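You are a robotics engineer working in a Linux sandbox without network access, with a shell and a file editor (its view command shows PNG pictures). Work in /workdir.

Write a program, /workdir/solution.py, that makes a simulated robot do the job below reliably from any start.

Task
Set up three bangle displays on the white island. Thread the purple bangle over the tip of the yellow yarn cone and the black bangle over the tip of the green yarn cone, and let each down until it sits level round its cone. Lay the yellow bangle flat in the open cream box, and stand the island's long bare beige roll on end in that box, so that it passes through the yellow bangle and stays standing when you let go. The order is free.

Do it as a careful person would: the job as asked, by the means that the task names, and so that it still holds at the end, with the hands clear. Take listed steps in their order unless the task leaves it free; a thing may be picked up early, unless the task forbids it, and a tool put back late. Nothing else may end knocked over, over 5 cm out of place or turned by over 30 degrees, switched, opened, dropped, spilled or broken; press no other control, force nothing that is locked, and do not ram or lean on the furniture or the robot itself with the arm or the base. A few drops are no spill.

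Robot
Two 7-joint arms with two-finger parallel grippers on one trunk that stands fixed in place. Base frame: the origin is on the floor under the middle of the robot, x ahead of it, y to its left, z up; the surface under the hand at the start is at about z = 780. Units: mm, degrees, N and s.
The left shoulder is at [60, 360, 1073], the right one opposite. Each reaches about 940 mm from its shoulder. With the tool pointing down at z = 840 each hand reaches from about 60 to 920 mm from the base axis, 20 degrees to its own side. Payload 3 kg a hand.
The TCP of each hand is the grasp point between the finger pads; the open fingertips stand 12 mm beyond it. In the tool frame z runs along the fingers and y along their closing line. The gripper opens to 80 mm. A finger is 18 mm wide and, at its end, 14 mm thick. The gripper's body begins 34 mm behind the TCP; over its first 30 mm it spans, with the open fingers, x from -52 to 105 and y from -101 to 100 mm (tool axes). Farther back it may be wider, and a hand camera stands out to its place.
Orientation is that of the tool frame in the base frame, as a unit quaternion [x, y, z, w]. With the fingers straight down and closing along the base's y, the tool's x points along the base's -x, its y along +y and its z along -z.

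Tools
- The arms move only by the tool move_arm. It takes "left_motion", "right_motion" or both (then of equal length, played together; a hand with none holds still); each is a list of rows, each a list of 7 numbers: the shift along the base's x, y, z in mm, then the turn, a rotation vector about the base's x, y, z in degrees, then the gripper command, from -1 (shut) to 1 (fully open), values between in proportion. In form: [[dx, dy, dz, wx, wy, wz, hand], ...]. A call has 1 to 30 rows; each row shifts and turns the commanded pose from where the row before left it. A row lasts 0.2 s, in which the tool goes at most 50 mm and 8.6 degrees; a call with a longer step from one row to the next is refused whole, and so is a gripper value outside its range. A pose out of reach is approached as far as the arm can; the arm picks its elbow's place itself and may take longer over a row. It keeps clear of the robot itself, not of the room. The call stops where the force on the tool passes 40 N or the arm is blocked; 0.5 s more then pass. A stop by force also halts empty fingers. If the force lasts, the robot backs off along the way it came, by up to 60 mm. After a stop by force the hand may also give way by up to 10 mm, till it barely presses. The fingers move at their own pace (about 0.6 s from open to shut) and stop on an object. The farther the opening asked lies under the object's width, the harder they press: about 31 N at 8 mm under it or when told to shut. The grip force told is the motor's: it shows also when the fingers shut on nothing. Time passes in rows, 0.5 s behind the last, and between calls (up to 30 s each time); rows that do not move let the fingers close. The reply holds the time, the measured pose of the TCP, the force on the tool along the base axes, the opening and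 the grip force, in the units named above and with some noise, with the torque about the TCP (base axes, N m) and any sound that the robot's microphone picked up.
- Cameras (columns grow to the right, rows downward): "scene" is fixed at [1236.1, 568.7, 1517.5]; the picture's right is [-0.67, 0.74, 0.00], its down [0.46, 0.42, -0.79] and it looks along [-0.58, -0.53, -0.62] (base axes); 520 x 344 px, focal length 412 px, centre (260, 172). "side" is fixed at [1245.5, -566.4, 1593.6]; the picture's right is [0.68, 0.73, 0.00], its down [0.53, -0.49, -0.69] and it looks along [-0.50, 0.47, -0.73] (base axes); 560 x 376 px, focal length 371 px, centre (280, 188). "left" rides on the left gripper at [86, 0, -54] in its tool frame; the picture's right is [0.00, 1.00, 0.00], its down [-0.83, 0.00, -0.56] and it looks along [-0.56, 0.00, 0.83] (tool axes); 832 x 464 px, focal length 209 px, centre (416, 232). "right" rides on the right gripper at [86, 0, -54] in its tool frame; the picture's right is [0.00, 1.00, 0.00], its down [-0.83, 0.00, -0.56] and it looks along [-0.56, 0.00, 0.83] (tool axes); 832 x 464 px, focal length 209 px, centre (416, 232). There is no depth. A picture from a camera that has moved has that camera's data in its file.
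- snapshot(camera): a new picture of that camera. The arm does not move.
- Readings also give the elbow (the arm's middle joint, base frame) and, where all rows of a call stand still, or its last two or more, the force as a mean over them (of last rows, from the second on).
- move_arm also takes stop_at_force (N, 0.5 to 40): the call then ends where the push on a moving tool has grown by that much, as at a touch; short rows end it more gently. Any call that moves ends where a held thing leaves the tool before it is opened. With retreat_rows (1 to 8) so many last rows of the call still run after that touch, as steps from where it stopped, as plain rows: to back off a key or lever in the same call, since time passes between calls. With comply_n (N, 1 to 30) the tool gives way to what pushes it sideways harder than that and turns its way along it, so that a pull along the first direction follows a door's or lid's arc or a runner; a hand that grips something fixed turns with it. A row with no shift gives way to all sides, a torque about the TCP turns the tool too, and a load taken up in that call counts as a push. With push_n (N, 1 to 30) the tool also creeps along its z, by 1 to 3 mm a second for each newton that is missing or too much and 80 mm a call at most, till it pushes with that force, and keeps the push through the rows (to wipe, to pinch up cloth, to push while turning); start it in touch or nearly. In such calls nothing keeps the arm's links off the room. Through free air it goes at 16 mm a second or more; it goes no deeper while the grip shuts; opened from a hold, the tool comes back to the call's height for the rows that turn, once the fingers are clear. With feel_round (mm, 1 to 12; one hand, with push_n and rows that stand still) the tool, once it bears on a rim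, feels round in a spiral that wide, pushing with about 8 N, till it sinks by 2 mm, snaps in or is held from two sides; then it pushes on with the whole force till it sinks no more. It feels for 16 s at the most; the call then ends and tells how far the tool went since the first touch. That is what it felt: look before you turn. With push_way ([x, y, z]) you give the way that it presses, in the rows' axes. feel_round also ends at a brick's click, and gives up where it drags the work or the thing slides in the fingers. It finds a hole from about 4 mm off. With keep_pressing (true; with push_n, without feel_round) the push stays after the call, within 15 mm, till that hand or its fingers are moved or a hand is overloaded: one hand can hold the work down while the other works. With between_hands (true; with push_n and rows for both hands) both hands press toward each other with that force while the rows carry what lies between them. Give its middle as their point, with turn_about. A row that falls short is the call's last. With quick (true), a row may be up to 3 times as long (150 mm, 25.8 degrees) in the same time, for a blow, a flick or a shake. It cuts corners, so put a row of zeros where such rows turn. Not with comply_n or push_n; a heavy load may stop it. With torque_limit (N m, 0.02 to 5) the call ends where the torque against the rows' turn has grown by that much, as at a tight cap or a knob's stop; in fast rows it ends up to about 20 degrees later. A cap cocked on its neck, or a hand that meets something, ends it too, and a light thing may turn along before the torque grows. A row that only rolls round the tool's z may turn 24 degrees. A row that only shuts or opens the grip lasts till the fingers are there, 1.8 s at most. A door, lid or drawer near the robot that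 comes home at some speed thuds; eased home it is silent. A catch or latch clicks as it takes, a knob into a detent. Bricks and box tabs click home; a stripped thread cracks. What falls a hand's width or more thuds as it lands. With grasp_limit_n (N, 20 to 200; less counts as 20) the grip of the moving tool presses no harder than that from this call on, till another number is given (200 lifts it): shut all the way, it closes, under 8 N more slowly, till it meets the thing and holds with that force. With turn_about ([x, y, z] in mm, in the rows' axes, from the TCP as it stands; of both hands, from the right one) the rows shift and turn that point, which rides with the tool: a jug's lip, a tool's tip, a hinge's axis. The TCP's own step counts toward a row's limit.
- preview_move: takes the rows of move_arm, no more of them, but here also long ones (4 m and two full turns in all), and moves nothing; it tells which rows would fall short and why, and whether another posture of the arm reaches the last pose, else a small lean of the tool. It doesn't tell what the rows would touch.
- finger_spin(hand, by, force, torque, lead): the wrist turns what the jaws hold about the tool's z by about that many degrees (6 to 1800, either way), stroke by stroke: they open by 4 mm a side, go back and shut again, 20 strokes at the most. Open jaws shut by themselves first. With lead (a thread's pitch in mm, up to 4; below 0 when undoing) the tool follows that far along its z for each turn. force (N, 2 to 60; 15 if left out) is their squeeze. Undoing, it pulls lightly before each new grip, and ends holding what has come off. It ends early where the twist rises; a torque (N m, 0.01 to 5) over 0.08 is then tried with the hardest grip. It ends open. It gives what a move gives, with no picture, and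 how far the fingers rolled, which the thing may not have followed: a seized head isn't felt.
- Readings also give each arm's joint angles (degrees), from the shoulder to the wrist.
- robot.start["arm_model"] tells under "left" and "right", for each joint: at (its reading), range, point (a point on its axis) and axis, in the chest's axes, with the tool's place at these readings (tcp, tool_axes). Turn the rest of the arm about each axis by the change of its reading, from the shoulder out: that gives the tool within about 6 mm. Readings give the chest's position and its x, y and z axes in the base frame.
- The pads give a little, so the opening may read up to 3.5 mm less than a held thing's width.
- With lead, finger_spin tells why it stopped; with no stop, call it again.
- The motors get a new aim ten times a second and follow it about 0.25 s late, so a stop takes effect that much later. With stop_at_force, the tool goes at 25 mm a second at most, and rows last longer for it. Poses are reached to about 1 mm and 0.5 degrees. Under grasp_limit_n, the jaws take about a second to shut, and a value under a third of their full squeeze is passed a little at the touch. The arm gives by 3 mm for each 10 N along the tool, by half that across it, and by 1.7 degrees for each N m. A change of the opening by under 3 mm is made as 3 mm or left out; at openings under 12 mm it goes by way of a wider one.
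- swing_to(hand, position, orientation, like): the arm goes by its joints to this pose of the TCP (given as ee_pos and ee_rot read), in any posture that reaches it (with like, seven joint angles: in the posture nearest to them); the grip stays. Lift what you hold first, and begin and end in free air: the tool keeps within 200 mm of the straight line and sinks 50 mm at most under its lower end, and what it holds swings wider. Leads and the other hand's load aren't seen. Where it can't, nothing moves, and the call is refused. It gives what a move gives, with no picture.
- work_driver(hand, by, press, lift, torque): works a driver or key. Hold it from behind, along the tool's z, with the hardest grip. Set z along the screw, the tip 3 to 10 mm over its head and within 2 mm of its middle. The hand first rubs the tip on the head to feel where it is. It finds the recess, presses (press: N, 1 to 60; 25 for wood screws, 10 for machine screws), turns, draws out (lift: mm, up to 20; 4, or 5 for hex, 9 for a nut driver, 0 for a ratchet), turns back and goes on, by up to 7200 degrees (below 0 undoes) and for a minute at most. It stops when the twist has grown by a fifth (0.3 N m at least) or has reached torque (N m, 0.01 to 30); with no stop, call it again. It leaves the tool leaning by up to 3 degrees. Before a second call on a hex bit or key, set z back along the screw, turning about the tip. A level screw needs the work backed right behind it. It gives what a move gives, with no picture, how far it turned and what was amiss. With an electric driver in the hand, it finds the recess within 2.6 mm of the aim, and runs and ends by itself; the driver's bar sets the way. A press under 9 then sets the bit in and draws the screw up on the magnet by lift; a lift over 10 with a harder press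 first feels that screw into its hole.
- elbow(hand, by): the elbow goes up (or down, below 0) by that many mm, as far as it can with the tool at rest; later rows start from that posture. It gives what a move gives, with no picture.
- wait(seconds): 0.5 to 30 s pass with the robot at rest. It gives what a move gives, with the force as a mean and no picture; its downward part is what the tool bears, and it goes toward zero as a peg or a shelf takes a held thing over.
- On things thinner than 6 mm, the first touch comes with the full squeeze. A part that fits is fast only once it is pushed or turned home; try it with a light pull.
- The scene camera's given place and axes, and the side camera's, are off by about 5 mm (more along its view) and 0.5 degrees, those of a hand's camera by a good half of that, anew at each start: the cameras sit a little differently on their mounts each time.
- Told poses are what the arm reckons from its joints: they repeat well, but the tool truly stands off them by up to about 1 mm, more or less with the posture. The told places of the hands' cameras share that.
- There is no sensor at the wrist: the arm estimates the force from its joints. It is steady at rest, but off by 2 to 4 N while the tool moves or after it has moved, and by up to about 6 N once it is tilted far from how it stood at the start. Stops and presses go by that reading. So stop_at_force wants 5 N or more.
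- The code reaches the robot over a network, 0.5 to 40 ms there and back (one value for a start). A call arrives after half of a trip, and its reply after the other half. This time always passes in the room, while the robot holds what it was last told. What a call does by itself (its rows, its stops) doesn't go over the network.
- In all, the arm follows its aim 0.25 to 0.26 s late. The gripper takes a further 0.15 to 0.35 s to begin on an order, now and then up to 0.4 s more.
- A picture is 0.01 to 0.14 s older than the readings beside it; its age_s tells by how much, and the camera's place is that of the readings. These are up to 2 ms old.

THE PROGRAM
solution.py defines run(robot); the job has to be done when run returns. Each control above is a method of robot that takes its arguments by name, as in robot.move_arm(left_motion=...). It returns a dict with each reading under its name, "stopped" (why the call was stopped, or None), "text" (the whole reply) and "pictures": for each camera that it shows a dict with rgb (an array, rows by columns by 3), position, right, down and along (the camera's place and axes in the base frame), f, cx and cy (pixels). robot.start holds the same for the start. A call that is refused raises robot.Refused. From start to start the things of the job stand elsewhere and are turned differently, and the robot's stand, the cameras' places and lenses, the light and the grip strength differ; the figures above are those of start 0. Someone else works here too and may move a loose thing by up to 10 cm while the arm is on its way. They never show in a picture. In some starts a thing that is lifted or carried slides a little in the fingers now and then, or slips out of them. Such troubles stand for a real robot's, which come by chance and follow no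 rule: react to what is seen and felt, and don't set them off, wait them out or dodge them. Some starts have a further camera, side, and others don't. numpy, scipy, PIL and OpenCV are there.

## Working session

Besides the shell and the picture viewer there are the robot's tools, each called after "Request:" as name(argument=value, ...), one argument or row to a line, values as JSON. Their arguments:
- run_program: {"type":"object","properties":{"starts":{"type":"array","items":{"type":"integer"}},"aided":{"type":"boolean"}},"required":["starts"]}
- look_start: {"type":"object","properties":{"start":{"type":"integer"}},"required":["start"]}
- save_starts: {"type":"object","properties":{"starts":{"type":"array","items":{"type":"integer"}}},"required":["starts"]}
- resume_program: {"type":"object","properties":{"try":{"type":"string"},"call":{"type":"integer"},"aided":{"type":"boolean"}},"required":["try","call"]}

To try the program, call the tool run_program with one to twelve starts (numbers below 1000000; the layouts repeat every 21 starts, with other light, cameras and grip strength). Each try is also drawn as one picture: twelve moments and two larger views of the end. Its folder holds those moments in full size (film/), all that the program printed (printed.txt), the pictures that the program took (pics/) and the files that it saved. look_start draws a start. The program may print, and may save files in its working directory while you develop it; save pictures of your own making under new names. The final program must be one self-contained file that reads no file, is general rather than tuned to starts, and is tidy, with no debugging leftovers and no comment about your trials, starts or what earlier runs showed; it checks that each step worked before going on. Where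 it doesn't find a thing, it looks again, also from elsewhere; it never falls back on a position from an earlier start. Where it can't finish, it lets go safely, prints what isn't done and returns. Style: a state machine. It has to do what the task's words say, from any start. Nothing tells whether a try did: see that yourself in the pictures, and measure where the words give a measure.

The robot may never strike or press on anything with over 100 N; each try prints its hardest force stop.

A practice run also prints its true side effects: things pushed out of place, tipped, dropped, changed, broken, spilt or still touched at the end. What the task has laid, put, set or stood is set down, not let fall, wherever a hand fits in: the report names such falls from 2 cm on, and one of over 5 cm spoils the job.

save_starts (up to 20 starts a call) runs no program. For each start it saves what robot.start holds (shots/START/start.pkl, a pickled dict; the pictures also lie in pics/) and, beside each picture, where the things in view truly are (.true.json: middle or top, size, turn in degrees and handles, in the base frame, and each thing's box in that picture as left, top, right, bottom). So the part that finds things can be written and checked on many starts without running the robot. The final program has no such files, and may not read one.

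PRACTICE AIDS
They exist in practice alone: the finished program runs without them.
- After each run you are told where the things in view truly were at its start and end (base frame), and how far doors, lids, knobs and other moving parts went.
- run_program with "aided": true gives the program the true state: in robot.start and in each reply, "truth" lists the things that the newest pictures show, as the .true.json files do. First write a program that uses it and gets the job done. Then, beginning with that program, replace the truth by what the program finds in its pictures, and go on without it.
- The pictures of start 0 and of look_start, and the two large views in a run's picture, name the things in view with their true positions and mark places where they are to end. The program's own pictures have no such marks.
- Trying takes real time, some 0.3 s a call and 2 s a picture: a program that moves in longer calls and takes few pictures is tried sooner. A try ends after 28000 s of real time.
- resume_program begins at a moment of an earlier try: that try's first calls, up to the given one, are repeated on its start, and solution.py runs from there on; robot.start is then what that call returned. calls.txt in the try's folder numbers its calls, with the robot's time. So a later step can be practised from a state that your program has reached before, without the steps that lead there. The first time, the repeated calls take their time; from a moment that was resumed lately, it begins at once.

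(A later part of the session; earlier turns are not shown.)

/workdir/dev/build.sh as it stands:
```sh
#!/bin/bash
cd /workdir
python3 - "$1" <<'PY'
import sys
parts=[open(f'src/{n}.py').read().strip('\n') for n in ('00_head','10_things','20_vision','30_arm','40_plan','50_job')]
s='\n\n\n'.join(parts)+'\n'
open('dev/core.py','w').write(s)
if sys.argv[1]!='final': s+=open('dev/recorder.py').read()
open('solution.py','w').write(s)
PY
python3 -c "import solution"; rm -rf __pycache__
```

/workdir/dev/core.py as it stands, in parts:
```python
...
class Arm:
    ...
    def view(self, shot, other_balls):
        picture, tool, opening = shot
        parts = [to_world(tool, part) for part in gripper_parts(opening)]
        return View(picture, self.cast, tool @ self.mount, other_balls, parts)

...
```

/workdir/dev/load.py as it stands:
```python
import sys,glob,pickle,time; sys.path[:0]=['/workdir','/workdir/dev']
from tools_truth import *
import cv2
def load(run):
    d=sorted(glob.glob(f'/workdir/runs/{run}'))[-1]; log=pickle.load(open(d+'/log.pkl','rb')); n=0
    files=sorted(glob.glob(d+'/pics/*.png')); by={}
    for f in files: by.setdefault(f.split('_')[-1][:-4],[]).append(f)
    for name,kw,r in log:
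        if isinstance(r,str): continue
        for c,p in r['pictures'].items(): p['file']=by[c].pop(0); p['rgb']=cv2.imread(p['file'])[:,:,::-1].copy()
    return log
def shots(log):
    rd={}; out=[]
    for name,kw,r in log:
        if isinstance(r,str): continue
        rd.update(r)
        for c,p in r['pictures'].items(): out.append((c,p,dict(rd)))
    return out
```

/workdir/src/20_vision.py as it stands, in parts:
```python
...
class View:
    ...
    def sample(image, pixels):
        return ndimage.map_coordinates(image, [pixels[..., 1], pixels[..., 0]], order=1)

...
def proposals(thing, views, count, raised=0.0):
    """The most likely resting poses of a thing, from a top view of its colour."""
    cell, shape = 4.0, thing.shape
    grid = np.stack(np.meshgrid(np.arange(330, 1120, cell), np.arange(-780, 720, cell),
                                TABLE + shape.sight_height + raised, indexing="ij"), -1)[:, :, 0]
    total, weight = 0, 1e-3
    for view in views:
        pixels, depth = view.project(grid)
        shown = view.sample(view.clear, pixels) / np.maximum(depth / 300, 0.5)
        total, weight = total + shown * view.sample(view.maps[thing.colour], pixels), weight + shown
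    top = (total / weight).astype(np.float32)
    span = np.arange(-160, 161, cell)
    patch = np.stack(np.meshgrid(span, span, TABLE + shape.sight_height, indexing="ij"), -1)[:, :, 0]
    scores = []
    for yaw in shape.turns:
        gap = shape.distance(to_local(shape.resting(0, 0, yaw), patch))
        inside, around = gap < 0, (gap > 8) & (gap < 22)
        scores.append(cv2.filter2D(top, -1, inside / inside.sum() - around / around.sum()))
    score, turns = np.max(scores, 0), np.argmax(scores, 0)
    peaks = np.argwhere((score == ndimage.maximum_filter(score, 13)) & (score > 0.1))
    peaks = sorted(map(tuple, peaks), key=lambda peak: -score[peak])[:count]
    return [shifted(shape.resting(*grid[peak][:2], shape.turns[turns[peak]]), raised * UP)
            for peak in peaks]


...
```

```bash
cd /workdir && cat src/50_job.py
```

```text
# --------------------------------------------------------------------------
# The goals
# --------------------------------------------------------------------------

class Goal:
    """A thing, and where it is to be.

    base: what it is set on or into; stops: the heights above its place at which it is
    lined up on the way down; play: how far above its place it may come to rest.
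    """

    axis = UP
    entered = None

    def __init__(self, thing, base):
        self.thing, self.base = thing, base

    def ready(self):
        return self.thing.pose is not None and self.base.pose is not None

    def poses(self):
        return spun(pose_of(self.place), 15)

    def met(self):
        return (self.ready() and apart(self.thing.pose, pose_of(self.place)) < self.near
                and abs(self.thing.place[2] - self.place[2]) < 11 and lean(self.thing.pose) < 9)


class OnCone(Goal):
    grips, stops, play, near = OUTSIDE_GRIPS, (80, 33), 10, 12

    def __str__(self):
        return f"the {self.thing.name} level round the {self.base.name}"

    @property
    def place(self):
        return self.base.place + Cone.SEAT * UP


class InBox(Goal):
    grips, stops, play, near = INSIDE_GRIPS, (130, 55), 8, 24

    def __str__(self):
        return f"the {self.thing.name} flat in the box"

    @property
    def entered(self):
        return self.base

    @property
    def place(self):
        return self.base.place + (Box.WALL + Bangle.HALF) * UP


class Standing(Goal):
    grips, stops, play, near = ROLL_GRIPS, (75, 26), 8, 20

    def __init__(self, thing, bedding):
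        super().__init__(thing, bedding.thing)
        self.bedding = bedding

    def __str__(self):
        return f"the roll on end in the box, through the {self.base.name}"

    def ready(self):
        return super().ready() and self.bedding.met()

    @property
    def place(self):
        return np.r_[self.base.place[:2], TABLE + Box.WALL + Roll.HALF]


class OnIsland(Goal):
    """A free spot, where a thing is put down to be taken up in another way."""

    stops, play = (100, 30), 12

    def __init__(self, thing, scene, random):
        super().__init__(thing, None)
        self.grips = ROLL_GRIPS if thing is scene.roll else OUTSIDE_GRIPS + INSIDE_GRIPS
        spots = np.array([thing.shape.resting(*spot) for spot in
                          random.uniform([520, -380, 0], [820, 380, 180], (400, 3))])
        middles = placed(spots, thing.shape.balls)[..., :3]
        room = [solid.bulk(middles) for solid in [*scene.known(but=thing), scene.clutter]]
        room = np.min(room + [middles[..., 0] - 420], axis=(0, 2))
        self.spot = spots[np.argmax(np.minimum(room, 120) - 0.1 * np.abs(spots[:, 1, 3]))]
        self.place, self.axis = self.spot[:3, 3], self.spot[:3, 2]

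    def poses(self):
        return spun(self.spot, 15) + spun(flipped(self.spot), 15)


# --------------------------------------------------------------------------
# The job
# --------------------------------------------------------------------------

class Job:
    """The state machine.  Each state is a method that returns the next one.

    survey -> choose -> reach -> grasp -> carry -> lower -> release -> choose -> ...
    A failed check leads to recover.  The job ends when a survey shows all goals met.
    """

    HIGH = 1290.0
    LOOKOUTS = ((800, 430, 15), (680, 130, -20), (540, 420, 0))     # x, y, yaw for the left hand
    MOST_SETBACKS, MOST_PLANS = 14, 40

    def __init__(self, robot):
        self.robot = robot
        readings = dict(robot.start)
        self.arms = [Arm(robot, side, readings) for side in ("left", "right")]
        self.random = np.random.default_rng(0)
        self.scene = scene = Scene()
        purple, black, yellow, _ = scene.bangles
        bedding = InBox(yellow, scene.box)
        self.goals = [OnCone(purple, scene.cones[0]), OnCone(black, scene.cones[1]),
                      bedding, Standing(scene.roll, bedding)]
        self.arm, self.goal, self.grip, self.option = self.arms[0], None, None, None
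        self.surveyed = False
        self.setbacks = self.plans = self.surveys = 0
        self.tries = Counter()

    def run(self):
        state = self.begin
        while state:
            try:
                state = state()
            except Setback as setback:
                print(f"Setback: {setback}.")
                self.setbacks += 1
                state = self.recover if self.setbacks <= self.MOST_SETBACKS + 3 else None
        for goal in self.goals:
            print(f"{'Done' if goal.met() else 'Not done'}: {goal}.")

    # Helpers

    def other(self, arm):
        return self.arms[arm is self.arms[0]]

    def planner(self, arm, but=None, other_balls=None):
        other = self.other(arm)
        if other_balls is None:
            other_balls = other.chain.balls(other.joints[None], other.carried())[0]
        return Planner(arm, self.scene.known(but or arm.load), self.scene.clutter, other_balls, self.random)

    def travel(self, arm, options, planner=None):
        """Swings to the first of the options that a clear path leads to, and returns it."""
        planner = planner or self.planner(arm)
        for option in options[:12]:
            path = planner.path(option.joints[0])
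            if path:
                arm.swing(path, option.route[0])
                return option
        raise Setback(f"there is no clear way for the {arm.side} arm")

    def go_high(self, arm, lookout):
        x, y, yaw = lookout
        pose = pose_of([x, arm.sign * y, self.HIGH], tool_rotation(arm.sign * yaw, 34))
        if differ(pose, arm.pose, 10, 3):
            self.travel(arm, self.planner(arm).options([[pose]], OPEN))

    def park(self):
        """Takes both hands clear, the higher one first."""
        for arm in sorted(self.arms, key=lambda arm: -arm.pose[2, 3]):
            self.go_high(arm, self.LOOKOUTS[-1])
            arm.set_opening(OPEN)

    def look(self, arm):
        view = arm.view(arm.shoot(), self.other(arm).balls())
        if self.arm.load:
            self.arm.check_hold()
            self.arm.load.pose = self.arm.pose @ self.arm.in_hand
        return [view]

    def find_again(self, thing, views):
        pose = self.scene.track(thing, views)
        if pose is None:
            raise Setback(f"the {thing.name} is not where it was")
        thing.pose = pose

    def check_load(self, views):
        """Measures how the load sits in the fingers."""
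        arm, load = self.arm, self.arm.load
        others = self.scene.known(but=load)
        across = arm.pose[:3, 1]
        for pitch in (0, -20, 20, -45, 45):
            guess = pose_of(load.place, turn(across, pitch) @ load.pose[:3, :3])
            found = held_fit(load, guess, arm.pose, views, others)
            if found.support > Scene.SURE and found.seen >= Scene.ENOUGH:
                load.pose = found.pose
                arm.in_hand = np.linalg.inv(arm.pose) @ load.pose
                return
        raise Setback(f"the {load.name} does not sit in the fingers as it should")

    def pick_options(self, arm, thing, grip):
        tools = np.array(spun(thing.pose, 15) + spun(flipped(thing.pose), 15)) @ np.linalg.inv(grip.in_hand)
        tools = tools[tools[:, 2, 2] < 0.1]
        extra = grip.cost + 3 * np.abs(tools[:, 2, 1])
        extra += self.random.uniform(0, self.tries[thing], len(tools))
        return self.planner(arm, but=thing).options(
            [pick_route(tool, grip) for tool in tools], grip.before, self.scene.box, extra)

    def place_options(self, arm, goal, grip, in_hand):
        tools = np.array(goal.poses()) @ np.linalg.inv(in_hand)
        tools = tools[tools[:, 2, 2] < 0.4]
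        extra = 3 * np.abs(tools[:, 2, 1]) + self.random.uniform(0, self.tries[goal.thing], len(tools))
        opening = max(grip.after, np.mean(grip.widths))
        return self.planner(arm, but=goal.thing).options(
            [place_route(tool, grip, goal.stops[0]) for tool in tools], opening, goal.entered, extra)

    def plan(self, goal):
        """The hand and grip that suit both the picking and the placing best, or None."""
        plans = []
        for arm, grip in itertools.product(self.arms, goal.grips):
            picks = self.pick_options(arm, goal.thing, grip)
            places = picks and self.place_options(arm, goal, grip, grip.in_hand)
            if places:
                plans.append((picks[0].cost + places[0].cost, arm, grip, picks))
        return min(plans, key=lambda plan: plan[0], default=None)

    def post_observer(self):
        """Brings the free hand's camera to where it sees the roll and the box from the side."""
        holder, helper = self.arm, self.other(self.arm)
        swept = holder.chain.balls(self.option.joints, holder.carried()).reshape(-1, 4)
        base, routes, extra = self.goal.base.place, [], []
        for yaw, away, height, spin in itertools.product(range(0, 360, 20), (270, 340), (340, 410), (0, 180)):
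            eye = base - away * heading(yaw) + height * UP
            camera = pose_of(eye, tool_rotation(yaw, 48) @ turn(UP, 90 + spin))
            tool, sight = camera @ np.linalg.inv(helper.mount), np.linspace(base, eye, 30)
            hidden = min(cone.bulk(sight).min() for cone in self.scene.cones if cone.pose is not None)
            along = heading(yaw) @ holder.pose[:3, 2]
            routes.append([tool])
            extra.append(np.inf if along > 0.6 else 2 * along ** 2 + 3 * ramp(hidden, 40, 0) + away / 200)
        planner = self.planner(helper, other_balls=swept)
        options = planner.options(routes, OPEN, extra=np.array(extra))
        if options:
            self.travel(helper, options)

    def aim(self, height):
        """The tool pose that holds the load as its goal wants it, at a height above its place."""
        rotation, in_hand = self.option.route[WORK][:3, :3], self.arm.in_hand
        axis = rotation @ in_hand[:3, 2]
        rotation = bend(axis, self.goal.axis * np.sign(self.goal.axis @ axis)) @ rotation
        return pose_of(self.goal.place + height * UP - rotation @ in_hand[:3, 3], rotation)

    def watch(self):
        """Looks at the load and at its base.  Tells whether the plan for setting it down holds."""
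        arm, goal = self.arm, self.goal
        standing = isinstance(goal, Standing)
        views = self.look(self.other(arm) if standing else arm)
        if not goal.base:
            return True
        self.check_load(views)
        moved = self.scene.notice_moves(views, but=(goal.thing, goal.base))
        self.find_again(goal.base, views)
        if not goal.ready():
            self.find_again(self.scene.box, views)
        if not goal.ready():
            raise Setback(f"the {goal.base.name} is out of place")
        return not moved and not differ(self.aim(0), self.option.route[WORK], 22, 8)

    # States

    def begin(self):
        for arm in sorted(self.arms, key=lambda arm: arm.sign * arm.pose[1, 3], reverse=True):
            x, y, _ = self.LOOKOUTS[-1]
            arm.move(pose_of([x, arm.sign * y, self.HIGH], arm.pose[:3, :3]), 45)
        return self.survey

    def survey(self):
        """Looks over the island with both hands; each time from other places."""
        views = []
        for arm in self.arms:
            aside = self.random.uniform(-1, 0.5, (2, 3)) * [90, 70, 15] * (self.surveys > 0)
            shots = []
            for lookout in [*(self.LOOKOUTS[:2] + aside), self.LOOKOUTS[-1]]:
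                self.go_high(arm, lookout)
                shots.append(arm.shoot())
            if arm.mount is None:
                arm.calibrate(shots)
            views += [arm.view(shot, self.other(arm).balls()) for shot in shots]
        balls = np.vstack([arm.balls() for arm in self.arms])
        pictures = [self.robot.snapshot(camera=camera)["pictures"][camera]
                    for camera in ("scene", "side") if camera in self.robot.start["pictures"]]
        self.scene.survey(views, [View(p, colour_cast([p]), camera_pose(p), balls) for p in pictures])
        self.surveys += 1
        self.surveyed = True
        return self.choose

    def choose(self):
        """Plans the next goal; if none can be planned, a move that makes room for one."""
        left = [goal for goal in self.goals if not goal.met()]
        if not left:
            return None if self.surveyed else self.survey
        self.plans += 1
        if self.setbacks > self.MOST_SETBACKS or self.plans > self.MOST_PLANS:
            return self.finish
        ready = sorted((goal for goal in left if goal.ready()), key=lambda goal: self.tries[goal.thing] // 3)
        detours = (OnIsland(goal.thing, self.scene, self.random) for goal in ready)
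        for goal in itertools.chain(ready, detours):
            plan = self.plan(goal)
            if plan:
                _, self.arm, self.grip, self.picks = plan
                self.goal = goal
                return self.reach
        raise Setback("what is left cannot be seen or reached")

    def reach(self):
        """Brings the fingers to the thing, and follows it with the camera on the way."""
        arm, thing, grip = self.arm, self.goal.thing, self.grip
        self.surveyed = False
        self.go_high(self.other(arm), self.LOOKOUTS[-1])
        arm.set_opening(grip.before)
        route, planned = self.travel(arm, self.picks).route, thing.pose
        for following in (2, 3, WORK) if grip.come.any() else (2, WORK):
            views = self.look(arm)
            moved = self.scene.notice_moves(views, but=(thing,))
            self.find_again(thing, views)
            if moved or differ(thing.pose, planned, 14, 6):
                arm.move(route[0])
                return self.choose
            arm.move(follow(planned, thing.pose) @ route[following], force=None if following == 2 else 6)
        return self.grasp

    def grasp(self):
        arm, thing = self.arm, self.goal.thing
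        self.tries[thing] += 1
        arm.set_opening(self.grip.hold)
        arm.load, arm.grip = thing, self.grip
        planned = arm.pose @ self.grip.in_hand
        arm.in_hand = np.linalg.inv(arm.pose) @ follow(planned, thing.pose) @ planned
        arm.check_hold()
        arm.move(shifted(arm.pose, 110 * UP), 14)
        if thing is not self.scene.roll:
            self.check_load(self.look(arm))
        return self.carry

    def carry(self):
        arm = self.arm
        self.plans += 1
        if self.plans > self.MOST_PLANS + 5:
            raise Setback(f"the {arm.load.name} could not be lined up")
        self.go_high(self.other(arm), self.LOOKOUTS[-1])
        self.option = self.travel(arm, self.place_options(arm, self.goal, arm.grip, arm.in_hand))
        if isinstance(self.goal, Standing):
            self.post_observer()
        return self.lower

    def lower(self):
        """Lines the load up at each stop, then lets it down till it rests."""
        arm, goal = self.arm, self.goal
        hover, low = goal.stops
        if not self.watch():
            return self.carry
        arm.move(self.aim(hover))
        for _ in range(3):
            for _ in range(3):
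                arm.move(self.aim(low), force=6)
                if not self.watch():
                    arm.move(shifted(arm.pose, (hover - low) * UP))
                    return self.carry
                if not differ(self.aim(low), arm.pose, 1.5, 1.5):
                    break
            for force in (5, 7):
                touched = not arm.slide(self.aim(-16), 3, force)
                if touched and arm.pose[2, 3] < self.aim(goal.play)[2, 3]:
                    return self.release
            arm.move(shifted(arm.pose, (self.aim(low)[2, 3] - arm.pose[2, 3]) * UP))
        raise Setback(f"the {goal.thing.name} did not go down into its place")

    def release(self):
        """Lets go, draws the fingers away and looks how the thing has come to rest."""
        arm, thing = self.arm, self.goal.thing
        thing.pose = arm.pose @ arm.in_hand
        arm.load = None
        arm.set_opening(arm.grip.after)
        if arm.grip.go.any():
            arm.move(shifted(arm.pose, arm.pose[:3, :3] @ arm.grip.go), 10)
        arm.slide(shifted(arm.pose, 100 * UP))
        self.find_again(thing, self.look(self.other(arm) if isinstance(self.goal, Standing) else arm))
        self.park()
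        return self.choose

    def recover(self):
        """Draws the hand up.  What it still holds is put down; then everything is looked for anew."""
        arm = self.arm
        arm.rest()
        if arm.load and not arm.grip.holds(arm.opening):
            arm.load.pose = arm.load = None
        if arm.load and isinstance(self.goal, OnIsland):
            return self.let_go
        if arm.pose[2, 3] < TABLE + 260:
            arm.slide(shifted(arm.pose, 110 * UP), force=10)
        if arm.load:
            self.goal = OnIsland(arm.load, self.scene, self.random)
            return self.carry
        self.park()
        return self.survey

    def let_go(self):
        """Lowers the load where it is till it touches, and opens."""
        arm = self.arm
        while arm.pose[2, 3] > TABLE + 20 and arm.slide(shifted(arm.pose, -60 * UP), 4, 6):
            pass
        arm.load.pose = arm.load = None
        arm.set_opening(arm.grip.after)
        return self.recover

    def finish(self):
        self.park()


def run(robot):
    Job(robot).run()
```

```bash
cd /workdir && cat dev/recorder.py && cat dev/replay.py && cat dev/trace.py && cat tools_truth.py && ls runs && nproc && free -g
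```

```text
# ---- development wrapper ----
import pickle as _pickle, traceback as _tb, time as _time
class _Recorder:
    def __init__(s, robot):
        s._r = robot; s.start = robot.start; s.Refused = robot.Refused
        s.log = [("start", {}, s._strip(robot.start))]
    @staticmethod
    def _strip(r):
        r = dict(r); r["pictures"] = {c: {k: v for k, v in p.items() if k != "rgb"} for c, p in (r.get("pictures") or {}).items()}
        return r
    def __getattr__(s, name):
        def f(**kw):
            try: r = getattr(s._r, name)(**kw)
            except s.Refused as e:
                s.log.append((name, kw, str(e))); raise
            s.log.append((name, kw, s._strip(r)))
            return r
        return f
_run = run
_print = print
_lines = []
_rec = None
def print(*a):
    _lines.append(f"[{len(_rec.log) - 1}] " + " ".join(map(str, a)))
def _wrap(name):
    f = getattr(Job, name)
    def g(self, *a, **k):
        t0 = _time.process_time(); n0 = len(_rec.log) - 1
        try: return f(self, *a, **k)
        finally:
            extra = ""
            if name == "choose" and self.goal: extra = f"{self.arm.side} {self.goal.thing.name} {type(self.goal).__name__} cost {self.picks[0].cost:.1f}"
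            if name == "carry" and self.option: extra = f"cost {self.option.cost:.1f}"
            _lines.append(f"  <{name} {n0}-{len(_rec.log) - 1} cpu {_time.process_time() - t0:.1f} {extra}>")
    setattr(Job, name, g)
if "Job" in globals():
    for _n in "begin survey choose reach grasp carry lower release recover let_go finish".split():
        if hasattr(Job, _n): _wrap(_n)
def run(robot):
    global _rec
    _rec = _Recorder(robot)
    try: _run(_rec)
    except Exception: _lines.append(_tb.format_exc()[-1200:])
    finally:
        _pickle.dump(_rec.log, open("log.pkl", "wb")); open("states.txt", "w").write("\n".join(_lines) + "\n")
        for l in _lines:
            if not l.startswith("  <") and "] Done" not in l: _print(l[:700] if "Traceback" not in l else l)
import sys; sys.path[:0]=['/workdir','/workdir/dev']
import numpy as np, cv2, time, importlib
from load import *
import core as S
np.set_printoptions(suppress=True,precision=1,linewidth=220)
class Ctx:
    """All hand views of a recorded run, with truth."""
    def __init__(s,run):
        s.log=log=load(run); rd=dict(log[0][2]); s.rd0=dict(rd); s.at={}; s.reads={}
        for i,(n,kw,r) in enumerate(log):
            if isinstance(r,str): continue
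            rd.update(r); s.reads[i]=dict(rd)
            if n=='snapshot': s.at[i]=kw['camera']
        s.arms={h:S.Arm(None,h,dict(s.rd0)) for h in('left','right')}
        for h,a in s.arms.items(): a.calibrate([s.shot(i) for i in [i for i,c in s.at.items() if c==h][:3]])
    def go(s,i):
        for a in s.arms.values(): a.readings.update(s.reads[i])
    def shot(s,i):
        s.go(i); h=s.at[i]; a=s.arms[h]; return s.log[i][2]['pictures'][h],a.pose,a.opening
    def view(s,i):
        sh=s.shot(i); h=s.at[i]; v=s.arms[h].view(sh,s.arms['left' if h=='right' else 'right'].balls()); v.rgb=sh[0]['rgb']; v.tool=sh[1]; return v
    def truth(s,i,name): return [t for t in s.log[i][2].get('truth',[]) if name in t['name']]
def draw(view,T,Sc=2,crop=None):
    im=cv2.resize(view.rgb,None,fx=Sc,fy=Sc,interpolation=cv2.INTER_CUBIC)
    m=cv2.resize(view.clear,None,fx=Sc,fy=Sc)<.5; im[m]=im[m]*.7
    for t in T:
        if t.pose is None: continue
        P,N=S.outline(view,t.shape,t.pose,[o for o in T if o is not t and o.pose is not None])
        for u in view.project(P)[0]: cv2.circle(im,tuple(((u+.5)*Sc).astype(int).tolist()),1,(255,0,0),-1)
    if crop: im=im[int(crop[1]*Sc):int(crop[3]*Sc),int(crop[0]*Sc):int(crop[2]*Sc)]
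    return im
def save(ims,cols):
    while len(ims)%cols: ims.append(0*ims[0])
    cv2.imwrite('/workdir/v/fit.png',np.vstack([np.hstack(ims[i:i+cols]) for i in range(0,len(ims),cols)])[:,:,::-1])
class Player:
    class Refused(Exception): pass
    class End(Exception): pass
    def __init__(s,run,upto=10**9): s.log=load(run); s.start=s.log[0][2]; s.i=0; s.upto=min(upto,len(s.log)-1)
    def __getattr__(s,name):
        def f(**kw):
            if s.i>=s.upto: raise Player.End()
            s.i+=1; n,k,r=s.log[s.i]
            if n!=name: print('diverged at',s.i,n,name); raise Player.End()
            if isinstance(r,str): raise s.Refused(r)
            return r
        return f
def replay(run,upto=10**9):
    p=Player(run,upto); J=S.Job(p)
    try: J.run()
    except Player.End: pass
    return J
def job_at(C,i,survey):
    """Job with the scene from the six survey snapshots that end before call `survey`, and readings of call i."""
    class R: start=C.rd0
    J=S.Job(R); idx=[k for k,c in C.at.items() if c in('left','right') and k<=survey][-6:]
    V=[C.view(k) for k in idx]; balls=np.vstack([a.balls() for a in C.arms.values()])
    F=[C.log[k][2]['pictures'][c] for k,c in C.at.items() if c in('scene','side') and idx[-1]<k<=survey]
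    J.scene.survey(V,[S.View(p,S.colour_cast([p]),S.camera_pose(p),balls) for p in F]); J.V=V
    for a in J.arms: a.mount,a.cast=C.arms[a.side].mount,C.arms[a.side].cast
    J.arms[0].readings.update(C.reads[i]); return J
import sys,glob,pickle,numpy as np
np.set_printoptions(suppress=True,precision=1,linewidth=220)
d=sorted(glob.glob(f'/workdir/runs/{sys.argv[1]}'))[-1]; log=pickle.load(open(d+'/log.pkl','rb'))
a,b=map(int,sys.argv[2].split('-')); pat=sys.argv[3] if len(sys.argv)>3 else None
for i,(n,kw,r) in enumerate(log):
    if not a<=i<=b or (n=='wait' and b-a>3): continue
    if isinstance(r,str): print(i,n,'REFUSED',r[:200]); continue
    if n=='snapshot':
        print(i,'snap',kw['camera'],[(t['name'][:6],*map(int,t['centre']),t.get('tilt')) for t in r.get('truth',[]) if pat and any(p in t['name'] for p in pat.split(',')) and (t['centre'][2]>790 or pat.endswith('!'))]); continue
    h=kw.get('hand') or ('left' if 'left_motion' in kw else 'right')
    m=kw.get(h+'_motion'); mv=f"d{np.sum(m,0)[:3]} r{np.linalg.norm(np.sum(m,0)[3:6]):.1f} F{kw.get('stop_at_force','')}" if m else ''
    print(i,n[:5],h[0],mv,np.array(r[h+'_ee_pos']),'w',r[h+'_gripper_width'],'f',np.array(r[h+'_ft_force']),np.array(r[h+'_joint angles']).round() if n=='swing_to' else '',(r['stopped'] or '')[14:110])
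import json,pickle,glob,numpy as np
def truth(s):
    out={}
    for c in ['scene','side','left','right']:
        try: t=json.load(open(f'/workdir/shots/{s}/pics/000_{c}.true.json'))
        except Exception: continue
        for th in t['things']:
            k=(th['name'],tuple(th['centre']))
            out.setdefault(k,dict(th,boxes={}))['boxes'][c]=th.get('box')
    return list(out.values())
def start(s): return pickle.load(open(f'/workdir/shots/{s}/start.pkl','rb'))
def layout(s):
    T=truth(s%21)
    t0=json.load(open(f'/workdir/shots/{s%21}/pics/000_scene.true.json'))['things']
    b=[t for t in T if t['name']=='bangle']; c=[t for t in T if t['name']=='yarn cone']
    g=lambda n:[t for t in T if t['name']==n][0]
    f=lambda t:np.array(t['centre'][:2]+[t['yaw']])
    return dict(purple=f(b[0]),black=f(b[1]),yellow=f(b[2]),brown=f(b[3]),ycone=f(c[0]),gcone=f(c[1]),box=f(g('small gift box')),roll=f(g('bracelet roll')))
003_start0
004_start0
005_start0
006_start0
007_start105
008_start43
008_start57
009_start42
009_start43
009_start44
009_start45
009_start46
009_start47
009_start48
009_start49
009_start50
009_start51
009_start52
010_start63
010_start64
2
               total        used        free      shared  buff/cache   available
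Mem:               3           0           3           0           0           3
Swap:              0           0           0
```

```bash
cd /workdir && python3 - <<'E'
import re
p='src/20_vision.py'; s=open(p).read()
s=s.replace("""        total, weight = total + shown * view.sample(view.maps[thing.colour], pixels), weight + shown
""","""        colour = np.max([view.maps[name] for name in (thing.colour, *shape.veils)], 0)
        total, weight = total + shown * view.sample(colour, pixels), weight + shown
""") if False else s
s=s.replace("""        shown = view.sample(view.clear, pixels) / np.maximum(depth / 300, 0.5)
""","""        shown = view.sample(view.clear, pixels) / np.maximum(depth / 300, 0.5)
        for colour in shape.veils:
            shown *= 1 - view.sample(view.maps[colour], pixels)
""")
open(p,'w').write(s)
E
dev/build.sh; cat runs/010_start64/states.txt | head -80; cat dev/load.py
```

```text
  <begin 0-2 cpu 0.0 >
  <survey 2-27 cpu 3.8 >
  <choose 27-27 cpu 0.8 left purple bangle OnCone cost 1.5>
  <reach 27-39 cpu 0.2 >
  <grasp 39-43 cpu 0.1 >
  <carry 43-45 cpu 0.2 cost 1.9>
  <lower 45-66 cpu 0.6 >
[66] Setback: the purple bangle did not go down into its place.
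  <recover 66-68 cpu 0.0 >
  <carry 68-68 cpu 0.0 cost 1.9>
[68] Setback: there is no clear way for the left arm.
  <recover 68-69 cpu 0.0 >
  <let_go 69-73 cpu 0.0 >
  <recover 73-77 cpu 0.0 >
  <survey 77-97 cpu 3.9 >
  <choose 97-97 cpu 1.6 left purple bangle OnCone cost 2.3>
  <reach 97-109 cpu 0.4 >
  <grasp 109-113 cpu 0.1 >
  <carry 113-114 cpu 0.1 cost 3.4>
  <lower 114-128 cpu 0.6 >
  <release 128-135 cpu 0.1 >
  <choose 135-135 cpu 0.9 right black bangle OnCone cost 3.6>
  <reach 135-147 cpu 0.2 >
  <grasp 147-151 cpu 0.1 >
  <carry 151-154 cpu 0.2 cost 1.9>
  <lower 154-176 cpu 0.6 >
  <carry 176-177 cpu 0.2 cost 1.6>
  <lower 177-190 cpu 0.4 >
  <carry 190-191 cpu 0.2 cost 2.5>
  <lower 191-204 cpu 0.5 >
  <release 204-213 cpu 0.1 >
  <choose 213-213 cpu 1.8 left yellow bangle InBox cost 1.2>
  <reach 213-223 cpu 0.5 >
  <choose 223-223 cpu 1.4 left yellow bangle InBox cost 1.0>
  <reach 223-231 cpu 0.3 >
  <grasp 231-235 cpu 0.1 >
  <carry 235-238 cpu 0.2 cost 2.7>
  <lower 238-245 cpu 0.4 >
  <release 245-253 cpu 0.2 >
  <choose 253-253 cpu 3.9 right cream roll Standing cost 0.5>
  <reach 253-263 cpu 0.2 >
  <grasp 263-265 cpu 0.0 >
  <carry 265-265 cpu 0.0 cost 2.7>
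[265] Setback: there is no clear way for the right arm.
  <recover 265-267 cpu 0.0 >
  <carry 267-267 cpu 0.0 cost 2.7>
[267] Setback: there is no clear way for the right arm.
  <recover 267-268 cpu 0.0 >
  <let_go 268-273 cpu 0.0 >
  <recover 273-278 cpu 0.0 >
  <survey 278-299 cpu 3.4 >
  <choose 299-299 cpu 3.9 right cream roll Standing cost 1.3>
  <reach 299-309 cpu 0.2 >
  <grasp 309-311 cpu 0.0 >
  <carry 311-311 cpu 0.0 cost 2.7>
[311] Setback: there is no clear way for the right arm.
  <recover 311-313 cpu 0.0 >
  <carry 313-317 cpu 0.1 cost 3.2>
  <lower 317-324 cpu 0.1 >
  <release 324-334 cpu 0.2 >
  <choose 334-334 cpu 3.9 left cream roll Standing cost 0.8>
  <reach 334-343 cpu 0.2 >
  <grasp 343-345 cpu 0.0 >
  <carry 345-354 cpu 0.4 cost 0.9>
  <lower 354-356 cpu 0.0 >
[356] Setback: the cream roll does not sit in the fingers as it should.
  <recover 356-357 cpu 0.0 >
  <carry 357-366 cpu 0.1 cost 1.3>
  <lower 366-373 cpu 0.1 >
  <release 373-383 cpu 0.1 >
  <choose 383-383 cpu 3.8 left cream roll Standing cost 0.9>
  <reach 383-392 cpu 0.2 >
  <grasp 392-394 cpu 0.0 >
  <carry 394-394 cpu 0.0 cost 1.3>
[394] Setback: there is no clear way for the left arm.
  <recover 394-396 cpu 0.0 >
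  <carry 396-400 cpu 0.1 cost 0.8>
  <lower 400-407 cpu 0.1 >
  <release 407-416 cpu 0.1 >
  <choose 416-416 cpu 4.1 left cream roll Standing cost 1.5>
import sys,glob,pickle,time; sys.path[:0]=['/workdir','/workdir/dev']
from tools_truth import *
import cv2
def load(run):
    d=sorted(glob.glob(f'/workdir/runs/{run}'))[-1]; log=pickle.load(open(d+'/log.pkl','rb')); n=0
    files=sorted(glob.glob(d+'/pics/*.png')); by={}
    for f in files: by.setdefault(f.split('_')[-1][:-4],[]).append(f)
    for name,kw,r in log:
        if isinstance(r,str): continue
        for c,p in r['pictures'].items(): p['file']=by[c].pop(0); p['rgb']=cv2.imread(p['file'])[:,:,::-1].copy()
    return log
def shots(log):
    rd={}; out=[]
    for name,kw,r in log:
        if isinstance(r,str): continue
        rd.update(r)
        for c,p in r['pictures'].items(): out.append((c,p,dict(rd)))
    return out
```

```bash
cd /workdir && sed -i 's/^if "Job" in globals():/if "Job" in globals():\n    Job.MOST_SETBACKS = 2/' dev/recorder.py && dev/build.sh
```

```text
(no output)
```

Request:
run_program(
  starts=[64],
  aided=true,
)

```text
start 64: the program ran to its end; ended at 252 s after 184 calls; force stops 0; side effects: none; picture: runs/011_start64/film.png
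truly, at the start (base frame, mm): bangle middle [879.0, 341.0, 788.0], turned 30.0 degrees; yarn cone middle [859.0, -2.0, 847.0], turned 136.0 degrees; bangle middle [914.0, -408.0, 788.0], turned 104.0 degrees; yarn cone middle [711.0, -244.0, 847.0], turned 115.0 degrees; bangle middle [789.0, 135.0, 788.0], turned -108.0 degrees; small gift box middle [717.0, -43.0, 802.0], turned -21.0 degrees; bracelet roll middle [519.0, -148.0, 801.0], turned 65.0 degrees; bangle middle [628.0, -400.0, 788.0], turned -90.0 degrees; island bracelet drawer middle [616.0, 358.0, 653.0], slid to 0.0 (shut 0.0, open 336.0)
truly, at the end (base frame, mm): bangle middle [859.0, -2.0, 878.0], turned -37.0 degrees; yarn cone middle [859.0, -3.0, 847.0], turned 136.0 degrees; bangle middle [710.0, -244.0, 877.0], turned 67.0 degrees; yarn cone middle [710.0, -244.0, 847.0], turned 114.0 degrees; bangle middle [717.0, -44.0, 792.0], turned -36.0 degrees; small gift box middle [717.0, -43.0, 802.0], turned -21.0 degrees; bracelet roll middle [717.0, -44.0, 919.0], turned -18.0 degrees; snap press lever middle [888.0, -590.0, 1100.0], turned to -0.0 degrees (shut 0.0, open 48.0)
truly, parts that move: island bracelet drawer slides from 0 (shut) to 336 (open) mm: 0 at the start, 0 to 0 on the way, 0 at the end; snap press lever turns from 0 (shut) to 48 (open) degrees: -0 at the start, -0 to -0 on the way, -0 at the end; snap press ram slides from 0 (shut) to 40 (open) mm: -0 at the start, -0 to -0 on the way, -0 at the end; hat stretcher crank turns from 0 (shut) to 360 (open) degrees: 0 at the start, 0 to 0 on the way, 0 at the end; island shell drawer slides from 0 (shut) to 336 (open) mm: 0 at the start, 0 to 0 on the way, 0 at the end; hat stretcher block slides from -22 (shut) to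 0 (open) mm: 0 at the start, 0 to 0 on the way, 0 at the end; island ribbon drawer slides from 0 (shut) to 336 (open) mm: 0 at the start, 0 to 0 on the way, 0 at the end; hat stretcher nut slides from -1 (shut) to 26 (open) mm: 0 at the start, 0 to 0 on the way, 0 at the end
```

View /workdir/runs/011_start64/film.png

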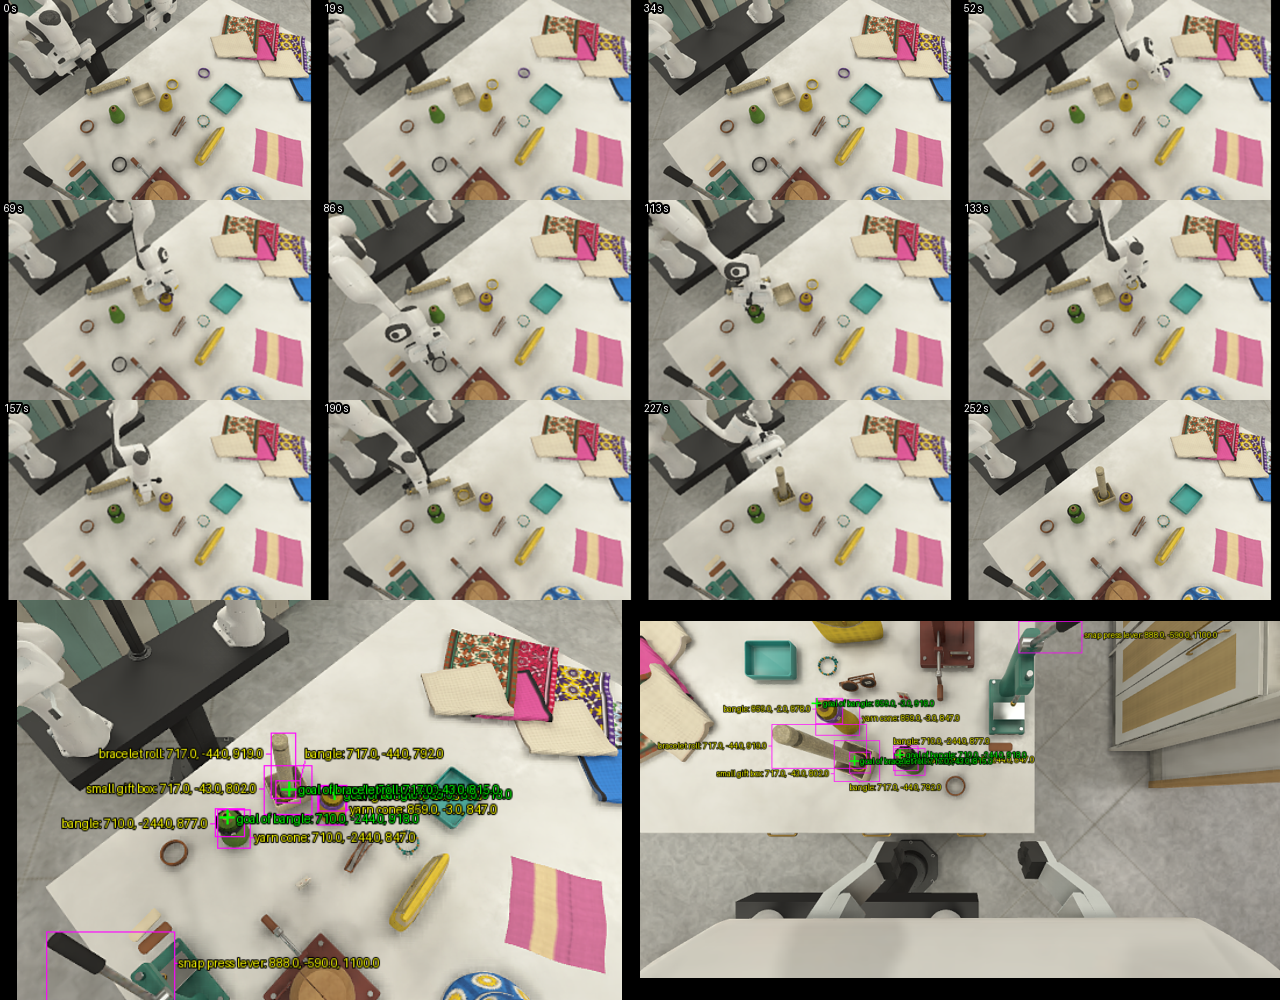

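```bash
cd /workdir && cat runs/011_start64/states.txt && python3 dev/trace.py 011_start64 110-170 'roll'
```

```text
  <begin 0-2 cpu 0.0 >
  <survey 2-28 cpu 3.3 >
  <choose 28-28 cpu 0.8 left purple bangle OnCone cost 1.5>
  <reach 28-39 cpu 0.2 >
  <grasp 39-43 cpu 0.1 >
  <carry 43-45 cpu 0.1 cost 2.1>
  <lower 45-52 cpu 0.2 >
  <release 52-59 cpu 0.1 >
  <choose 59-59 cpu 0.6 right black bangle OnCone cost 3.6>
  <reach 59-70 cpu 0.2 >
  <grasp 70-74 cpu 0.1 >
  <carry 74-76 cpu 0.2 cost 2.3>
  <lower 76-86 cpu 0.3 >
  <release 86-93 cpu 0.1 >
  <choose 93-93 cpu 1.6 left yellow bangle InBox cost 1.0>
  <reach 93-103 cpu 0.3 >
  <grasp 103-107 cpu 0.1 >
  <carry 107-109 cpu 0.2 cost 2.7>
  <lower 109-119 cpu 0.4 >
  <release 119-126 cpu 0.1 >
  <choose 126-126 cpu 3.7 right cream roll Standing cost 0.5>
  <reach 126-136 cpu 0.2 >
  <grasp 136-138 cpu 0.0 >
  <carry 138-143 cpu 0.5 cost 0.6>
  <lower 143-153 cpu 0.4 >
  <release 153-164 cpu 0.2 >
  <choose 164-164 cpu 0.0 right cream roll Standing cost 0.5>
  <survey 164-184 cpu 1.4 >
  <choose 184-184 cpu 0.0 right cream roll Standing cost 0.5>
[184] Done: the purple bangle level round the yellow cone.
[184] Done: the black bangle level round the green cone.
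[184] Done: the yellow bangle flat in the box.
[184] Done: the roll on end in the box, through the yellow bangle.
111 snap left [('bracel', 519, -148, 801, 0)]
112 move_ l d[-0.1  1.5 -0. ] r0.2 F [718.  -42.5 930.4] w 32.7 f [ 0.1 -1.1 -1.2]  
113 move_ l d[  0.    0.1 -74.6] r0.4 F6 [717.3 -42.1 856.3] w 32.9 f [ 0.5  0.8 -0.1]  
115 snap left [('bracel', 519, -148, 801, 0)]
116 move_ l d[-0.8 -1.6 -2.4] r3.0 F6 [716.7 -43.9 852.8] w 32.9 f [ 0.   0.6 -0.2]  
118 snap left [('bracel', 519, -148, 801, 0)]
119 move_ l d[ -0.6  -0.1 -70.3] r0.2 F5 [717.  -43.8 802.3] w 32.9 f [-0.2  0.3  0.2]   20 (left hand): the force on the tool changed by as much as was asked; the commanded pose now l
120 move_ l d[0. 0. 0.] r0.0 F [717.  -43.8 802.3] w 13.9 f [-0.1  0.2  0. ]  
121 move_ l d[  0.   0. 100.] r0.0 F [716.8 -43.4 902.5] w 13.9 f [ 0.8  0.2 -1.7]  
123 snap left [('bracel', 519, -148, 801, 0)]
124 swing l  [ 711.   198.4 1178.6] w 13.9 f [ 0.6 -0.8  0. ] [  21.    9.   -6.   97.   -7.   56. -133.] 
125 swing l  [ 540.3  419.7 1289.3] w 13.9 f [-0.6 -0.2 -1.1] [  19.  -34.  -21.  129.  -13.   49. -177.] 
126 move_ l d[0. 0. 0.] r0.0 F [ 540.   419.4 1289.7] w 79.8 f [-0.5  0.  -0.5]  
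127 move_ r d[0. 0. 0.] r0.0 F [ 540.  -420.2 1290.2] w 74.0 f [ 1.4 -2.   0.9]  
128 swing r  [ 570.5 -320.7 1177. ] w 74.0 f [-0.9 -2.1  0.5] [  21.  -22.  -15.  133.   -9.   45. -132.] 
129 swing r  [ 558.6 -238.  1049.7] w 74.0 f [ 0.5 -1.3  0.7] [ 20. -10.  -6. 137.  -4.  41. -88.] 
130 swing r  [ 506.7 -177.   922.1] w 74.0 f [ 0.1 -0.3  0. ] [ 22.   2.   0. 140.   0.  37. -43.] 
132 snap right [('bracel', 519, -148, 801, 0)]
133 move_ r d[ -0.1   0.8 -80.2] r0.1 F [ 506.5 -176.4  841.9] w 74.0 f [ 0.4 -0.3  1.3]  
135 snap right [('bracel', 519, -148, 801, 0)]
136 move_ r d[  0.1   0.2 -40.1] r0.1 F6 [ 506.3 -175.7  802.1] w 74.0 f [0.  0.2 0.7]  
137 move_ r d[0. 0. 0.] r0.0 F [ 506.1 -175.9  802.1] w 40.9 f [0.1 0.1 0.5]  
138 move_ r d[  0.   0. 110.] r0.0 F [ 506.3 -175.7  912.4] w 40.9 f [ 1.5 -0.5  0.3]  
139 swing r  [ 591.4 -164.1  978.1] w 40.9 f [-0.7 -1.9  0.7] [ 32.   8.  -3. 127. -60.  50. -39.] 
140 swing r  [ 691.9  -60.6 1154.4] w 40.6 f [ 1.3 -1.9 -1.1] [  39.   13.   -4.  114. -120.   63.  -36.] 
141 swing r  [ 717.2  -42.6 1024.3] w 40.6 f [ 1.5 -4.1 -0.2] [  38.   28.   -3.  108. -120.   63.  -36.] 
142 swing l  [ 671.2  291.6 1249.1] w 79.8 f [ 0.9  0.1 -1.1] [  20.   -1.  -13.   99.    0.   64. -132.] 
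143 swing l  [ 743.4  129.6 1106.2] w 79.8 f [-1.4 -1.5 -1.6] [ 15.  32.   0.  70.  14.  78. -88.] 
145 snap left [('bracel', 720, -43, 993, 91)]
146 move_ r d[-3.   0.4  1.9] r0.5 F [ 714.   -41.9 1025.9] w 40.6 f [ 1.1 -2.5 -0.3]  
147 move_ r d[  0.3  -0.2 -48.9] r0.2 F6 [714.6 -42.4 977.1] w 40.6 f [ 1.  -1.5 -1.6]  
149 snap left [('bracel', 717, -43, 946, 90)]
150 move_ r d[ 0.5 -1.4  5.9] r0.5 F6 [714.7 -43.9 982.8] w 40.6 f [ 1.8 -2.4 -1.3]  
152 snap left [('bracel', 717, -44, 951, 90)]
153 move_ r d[  0.1   0.4 -42.6] r0.4 F5 [715.4 -44.  950.6] w 40.6 f [ 0.1 -2.3 -1. ]   13 (right hand): the force on the tool changed by as much as was asked; the commanded pose now 
154 move_ r d[0. 0. 0.] r0.0 F [715.4 -44.  950.6] w 79.6 f [-0.1 -2.2 -0.9]  
155 move_ r d[-77.2  20.9   1.4] r0.0 F [637.9 -23.  952.5] w 79.6 f [-0.1 -1.5 -1.5]  
156 move_ r d[  0.   0. 100.] r0.0 F [ 637.9  -23.8 1052.8] w 79.6 f [ 1.8 -2.7  0.2]  
158 snap left [('bracel', 717, -44, 919, 90)]
159 swing l  [ 671.5  291.2 1248.8] w 79.8 f [ 0.2 -1.4 -0.2] [  14.   -1.   -8.   99.    0.   64. -132.] 
160 swing l  [ 540.   419.7 1289.8] w 79.8 f [-0.4  0.3  0.3] [  17.  -34.  -20.  130.  -12.   49. -178.] 
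161 swing r  [ 627.2  -33.  1108.4] w 79.6 f [ 1.4 -1.9  1.6] [  41.   10.    2.  122. -114.   68.  -39.] 
162 swing r  [ 630.2 -219.3 1160.3] w 79.6 f [ 2.4 -1.6  0. ] [ 32.  -4.  -5. 125. -80.  62. -85.] 
163 swing r  [ 589.1 -337.6 1209.7] w 79.6 f [0.7 0.4 1.1] [  24.  -19.  -12.  127.  -46.   55. -132.] 
164 swing r  [ 540.  -420.8 1290.3] w 79.6 f [ 1.6 -1.1 -1.2] [  16.  -34.  -19.  130.  -12.   49. -178.] 
165 swing l  [ 718.5  452.7 1290.3] w 79.8 f [ 0.3 -1.  -0.4] [  -6.    0.   -2.   98.    2.   48. -183.] 
167 snap left [('bracel', 717, -44, 919, 90)]
168 swing l  [ 697.3  103.4 1289.6] w 79.8 f [-0.2  0.2  0.1] [  10.    5.   13.   93.   -6.   48. -171.] 
170 snap left [('bracel', 717, -44, 919, 90)]
```

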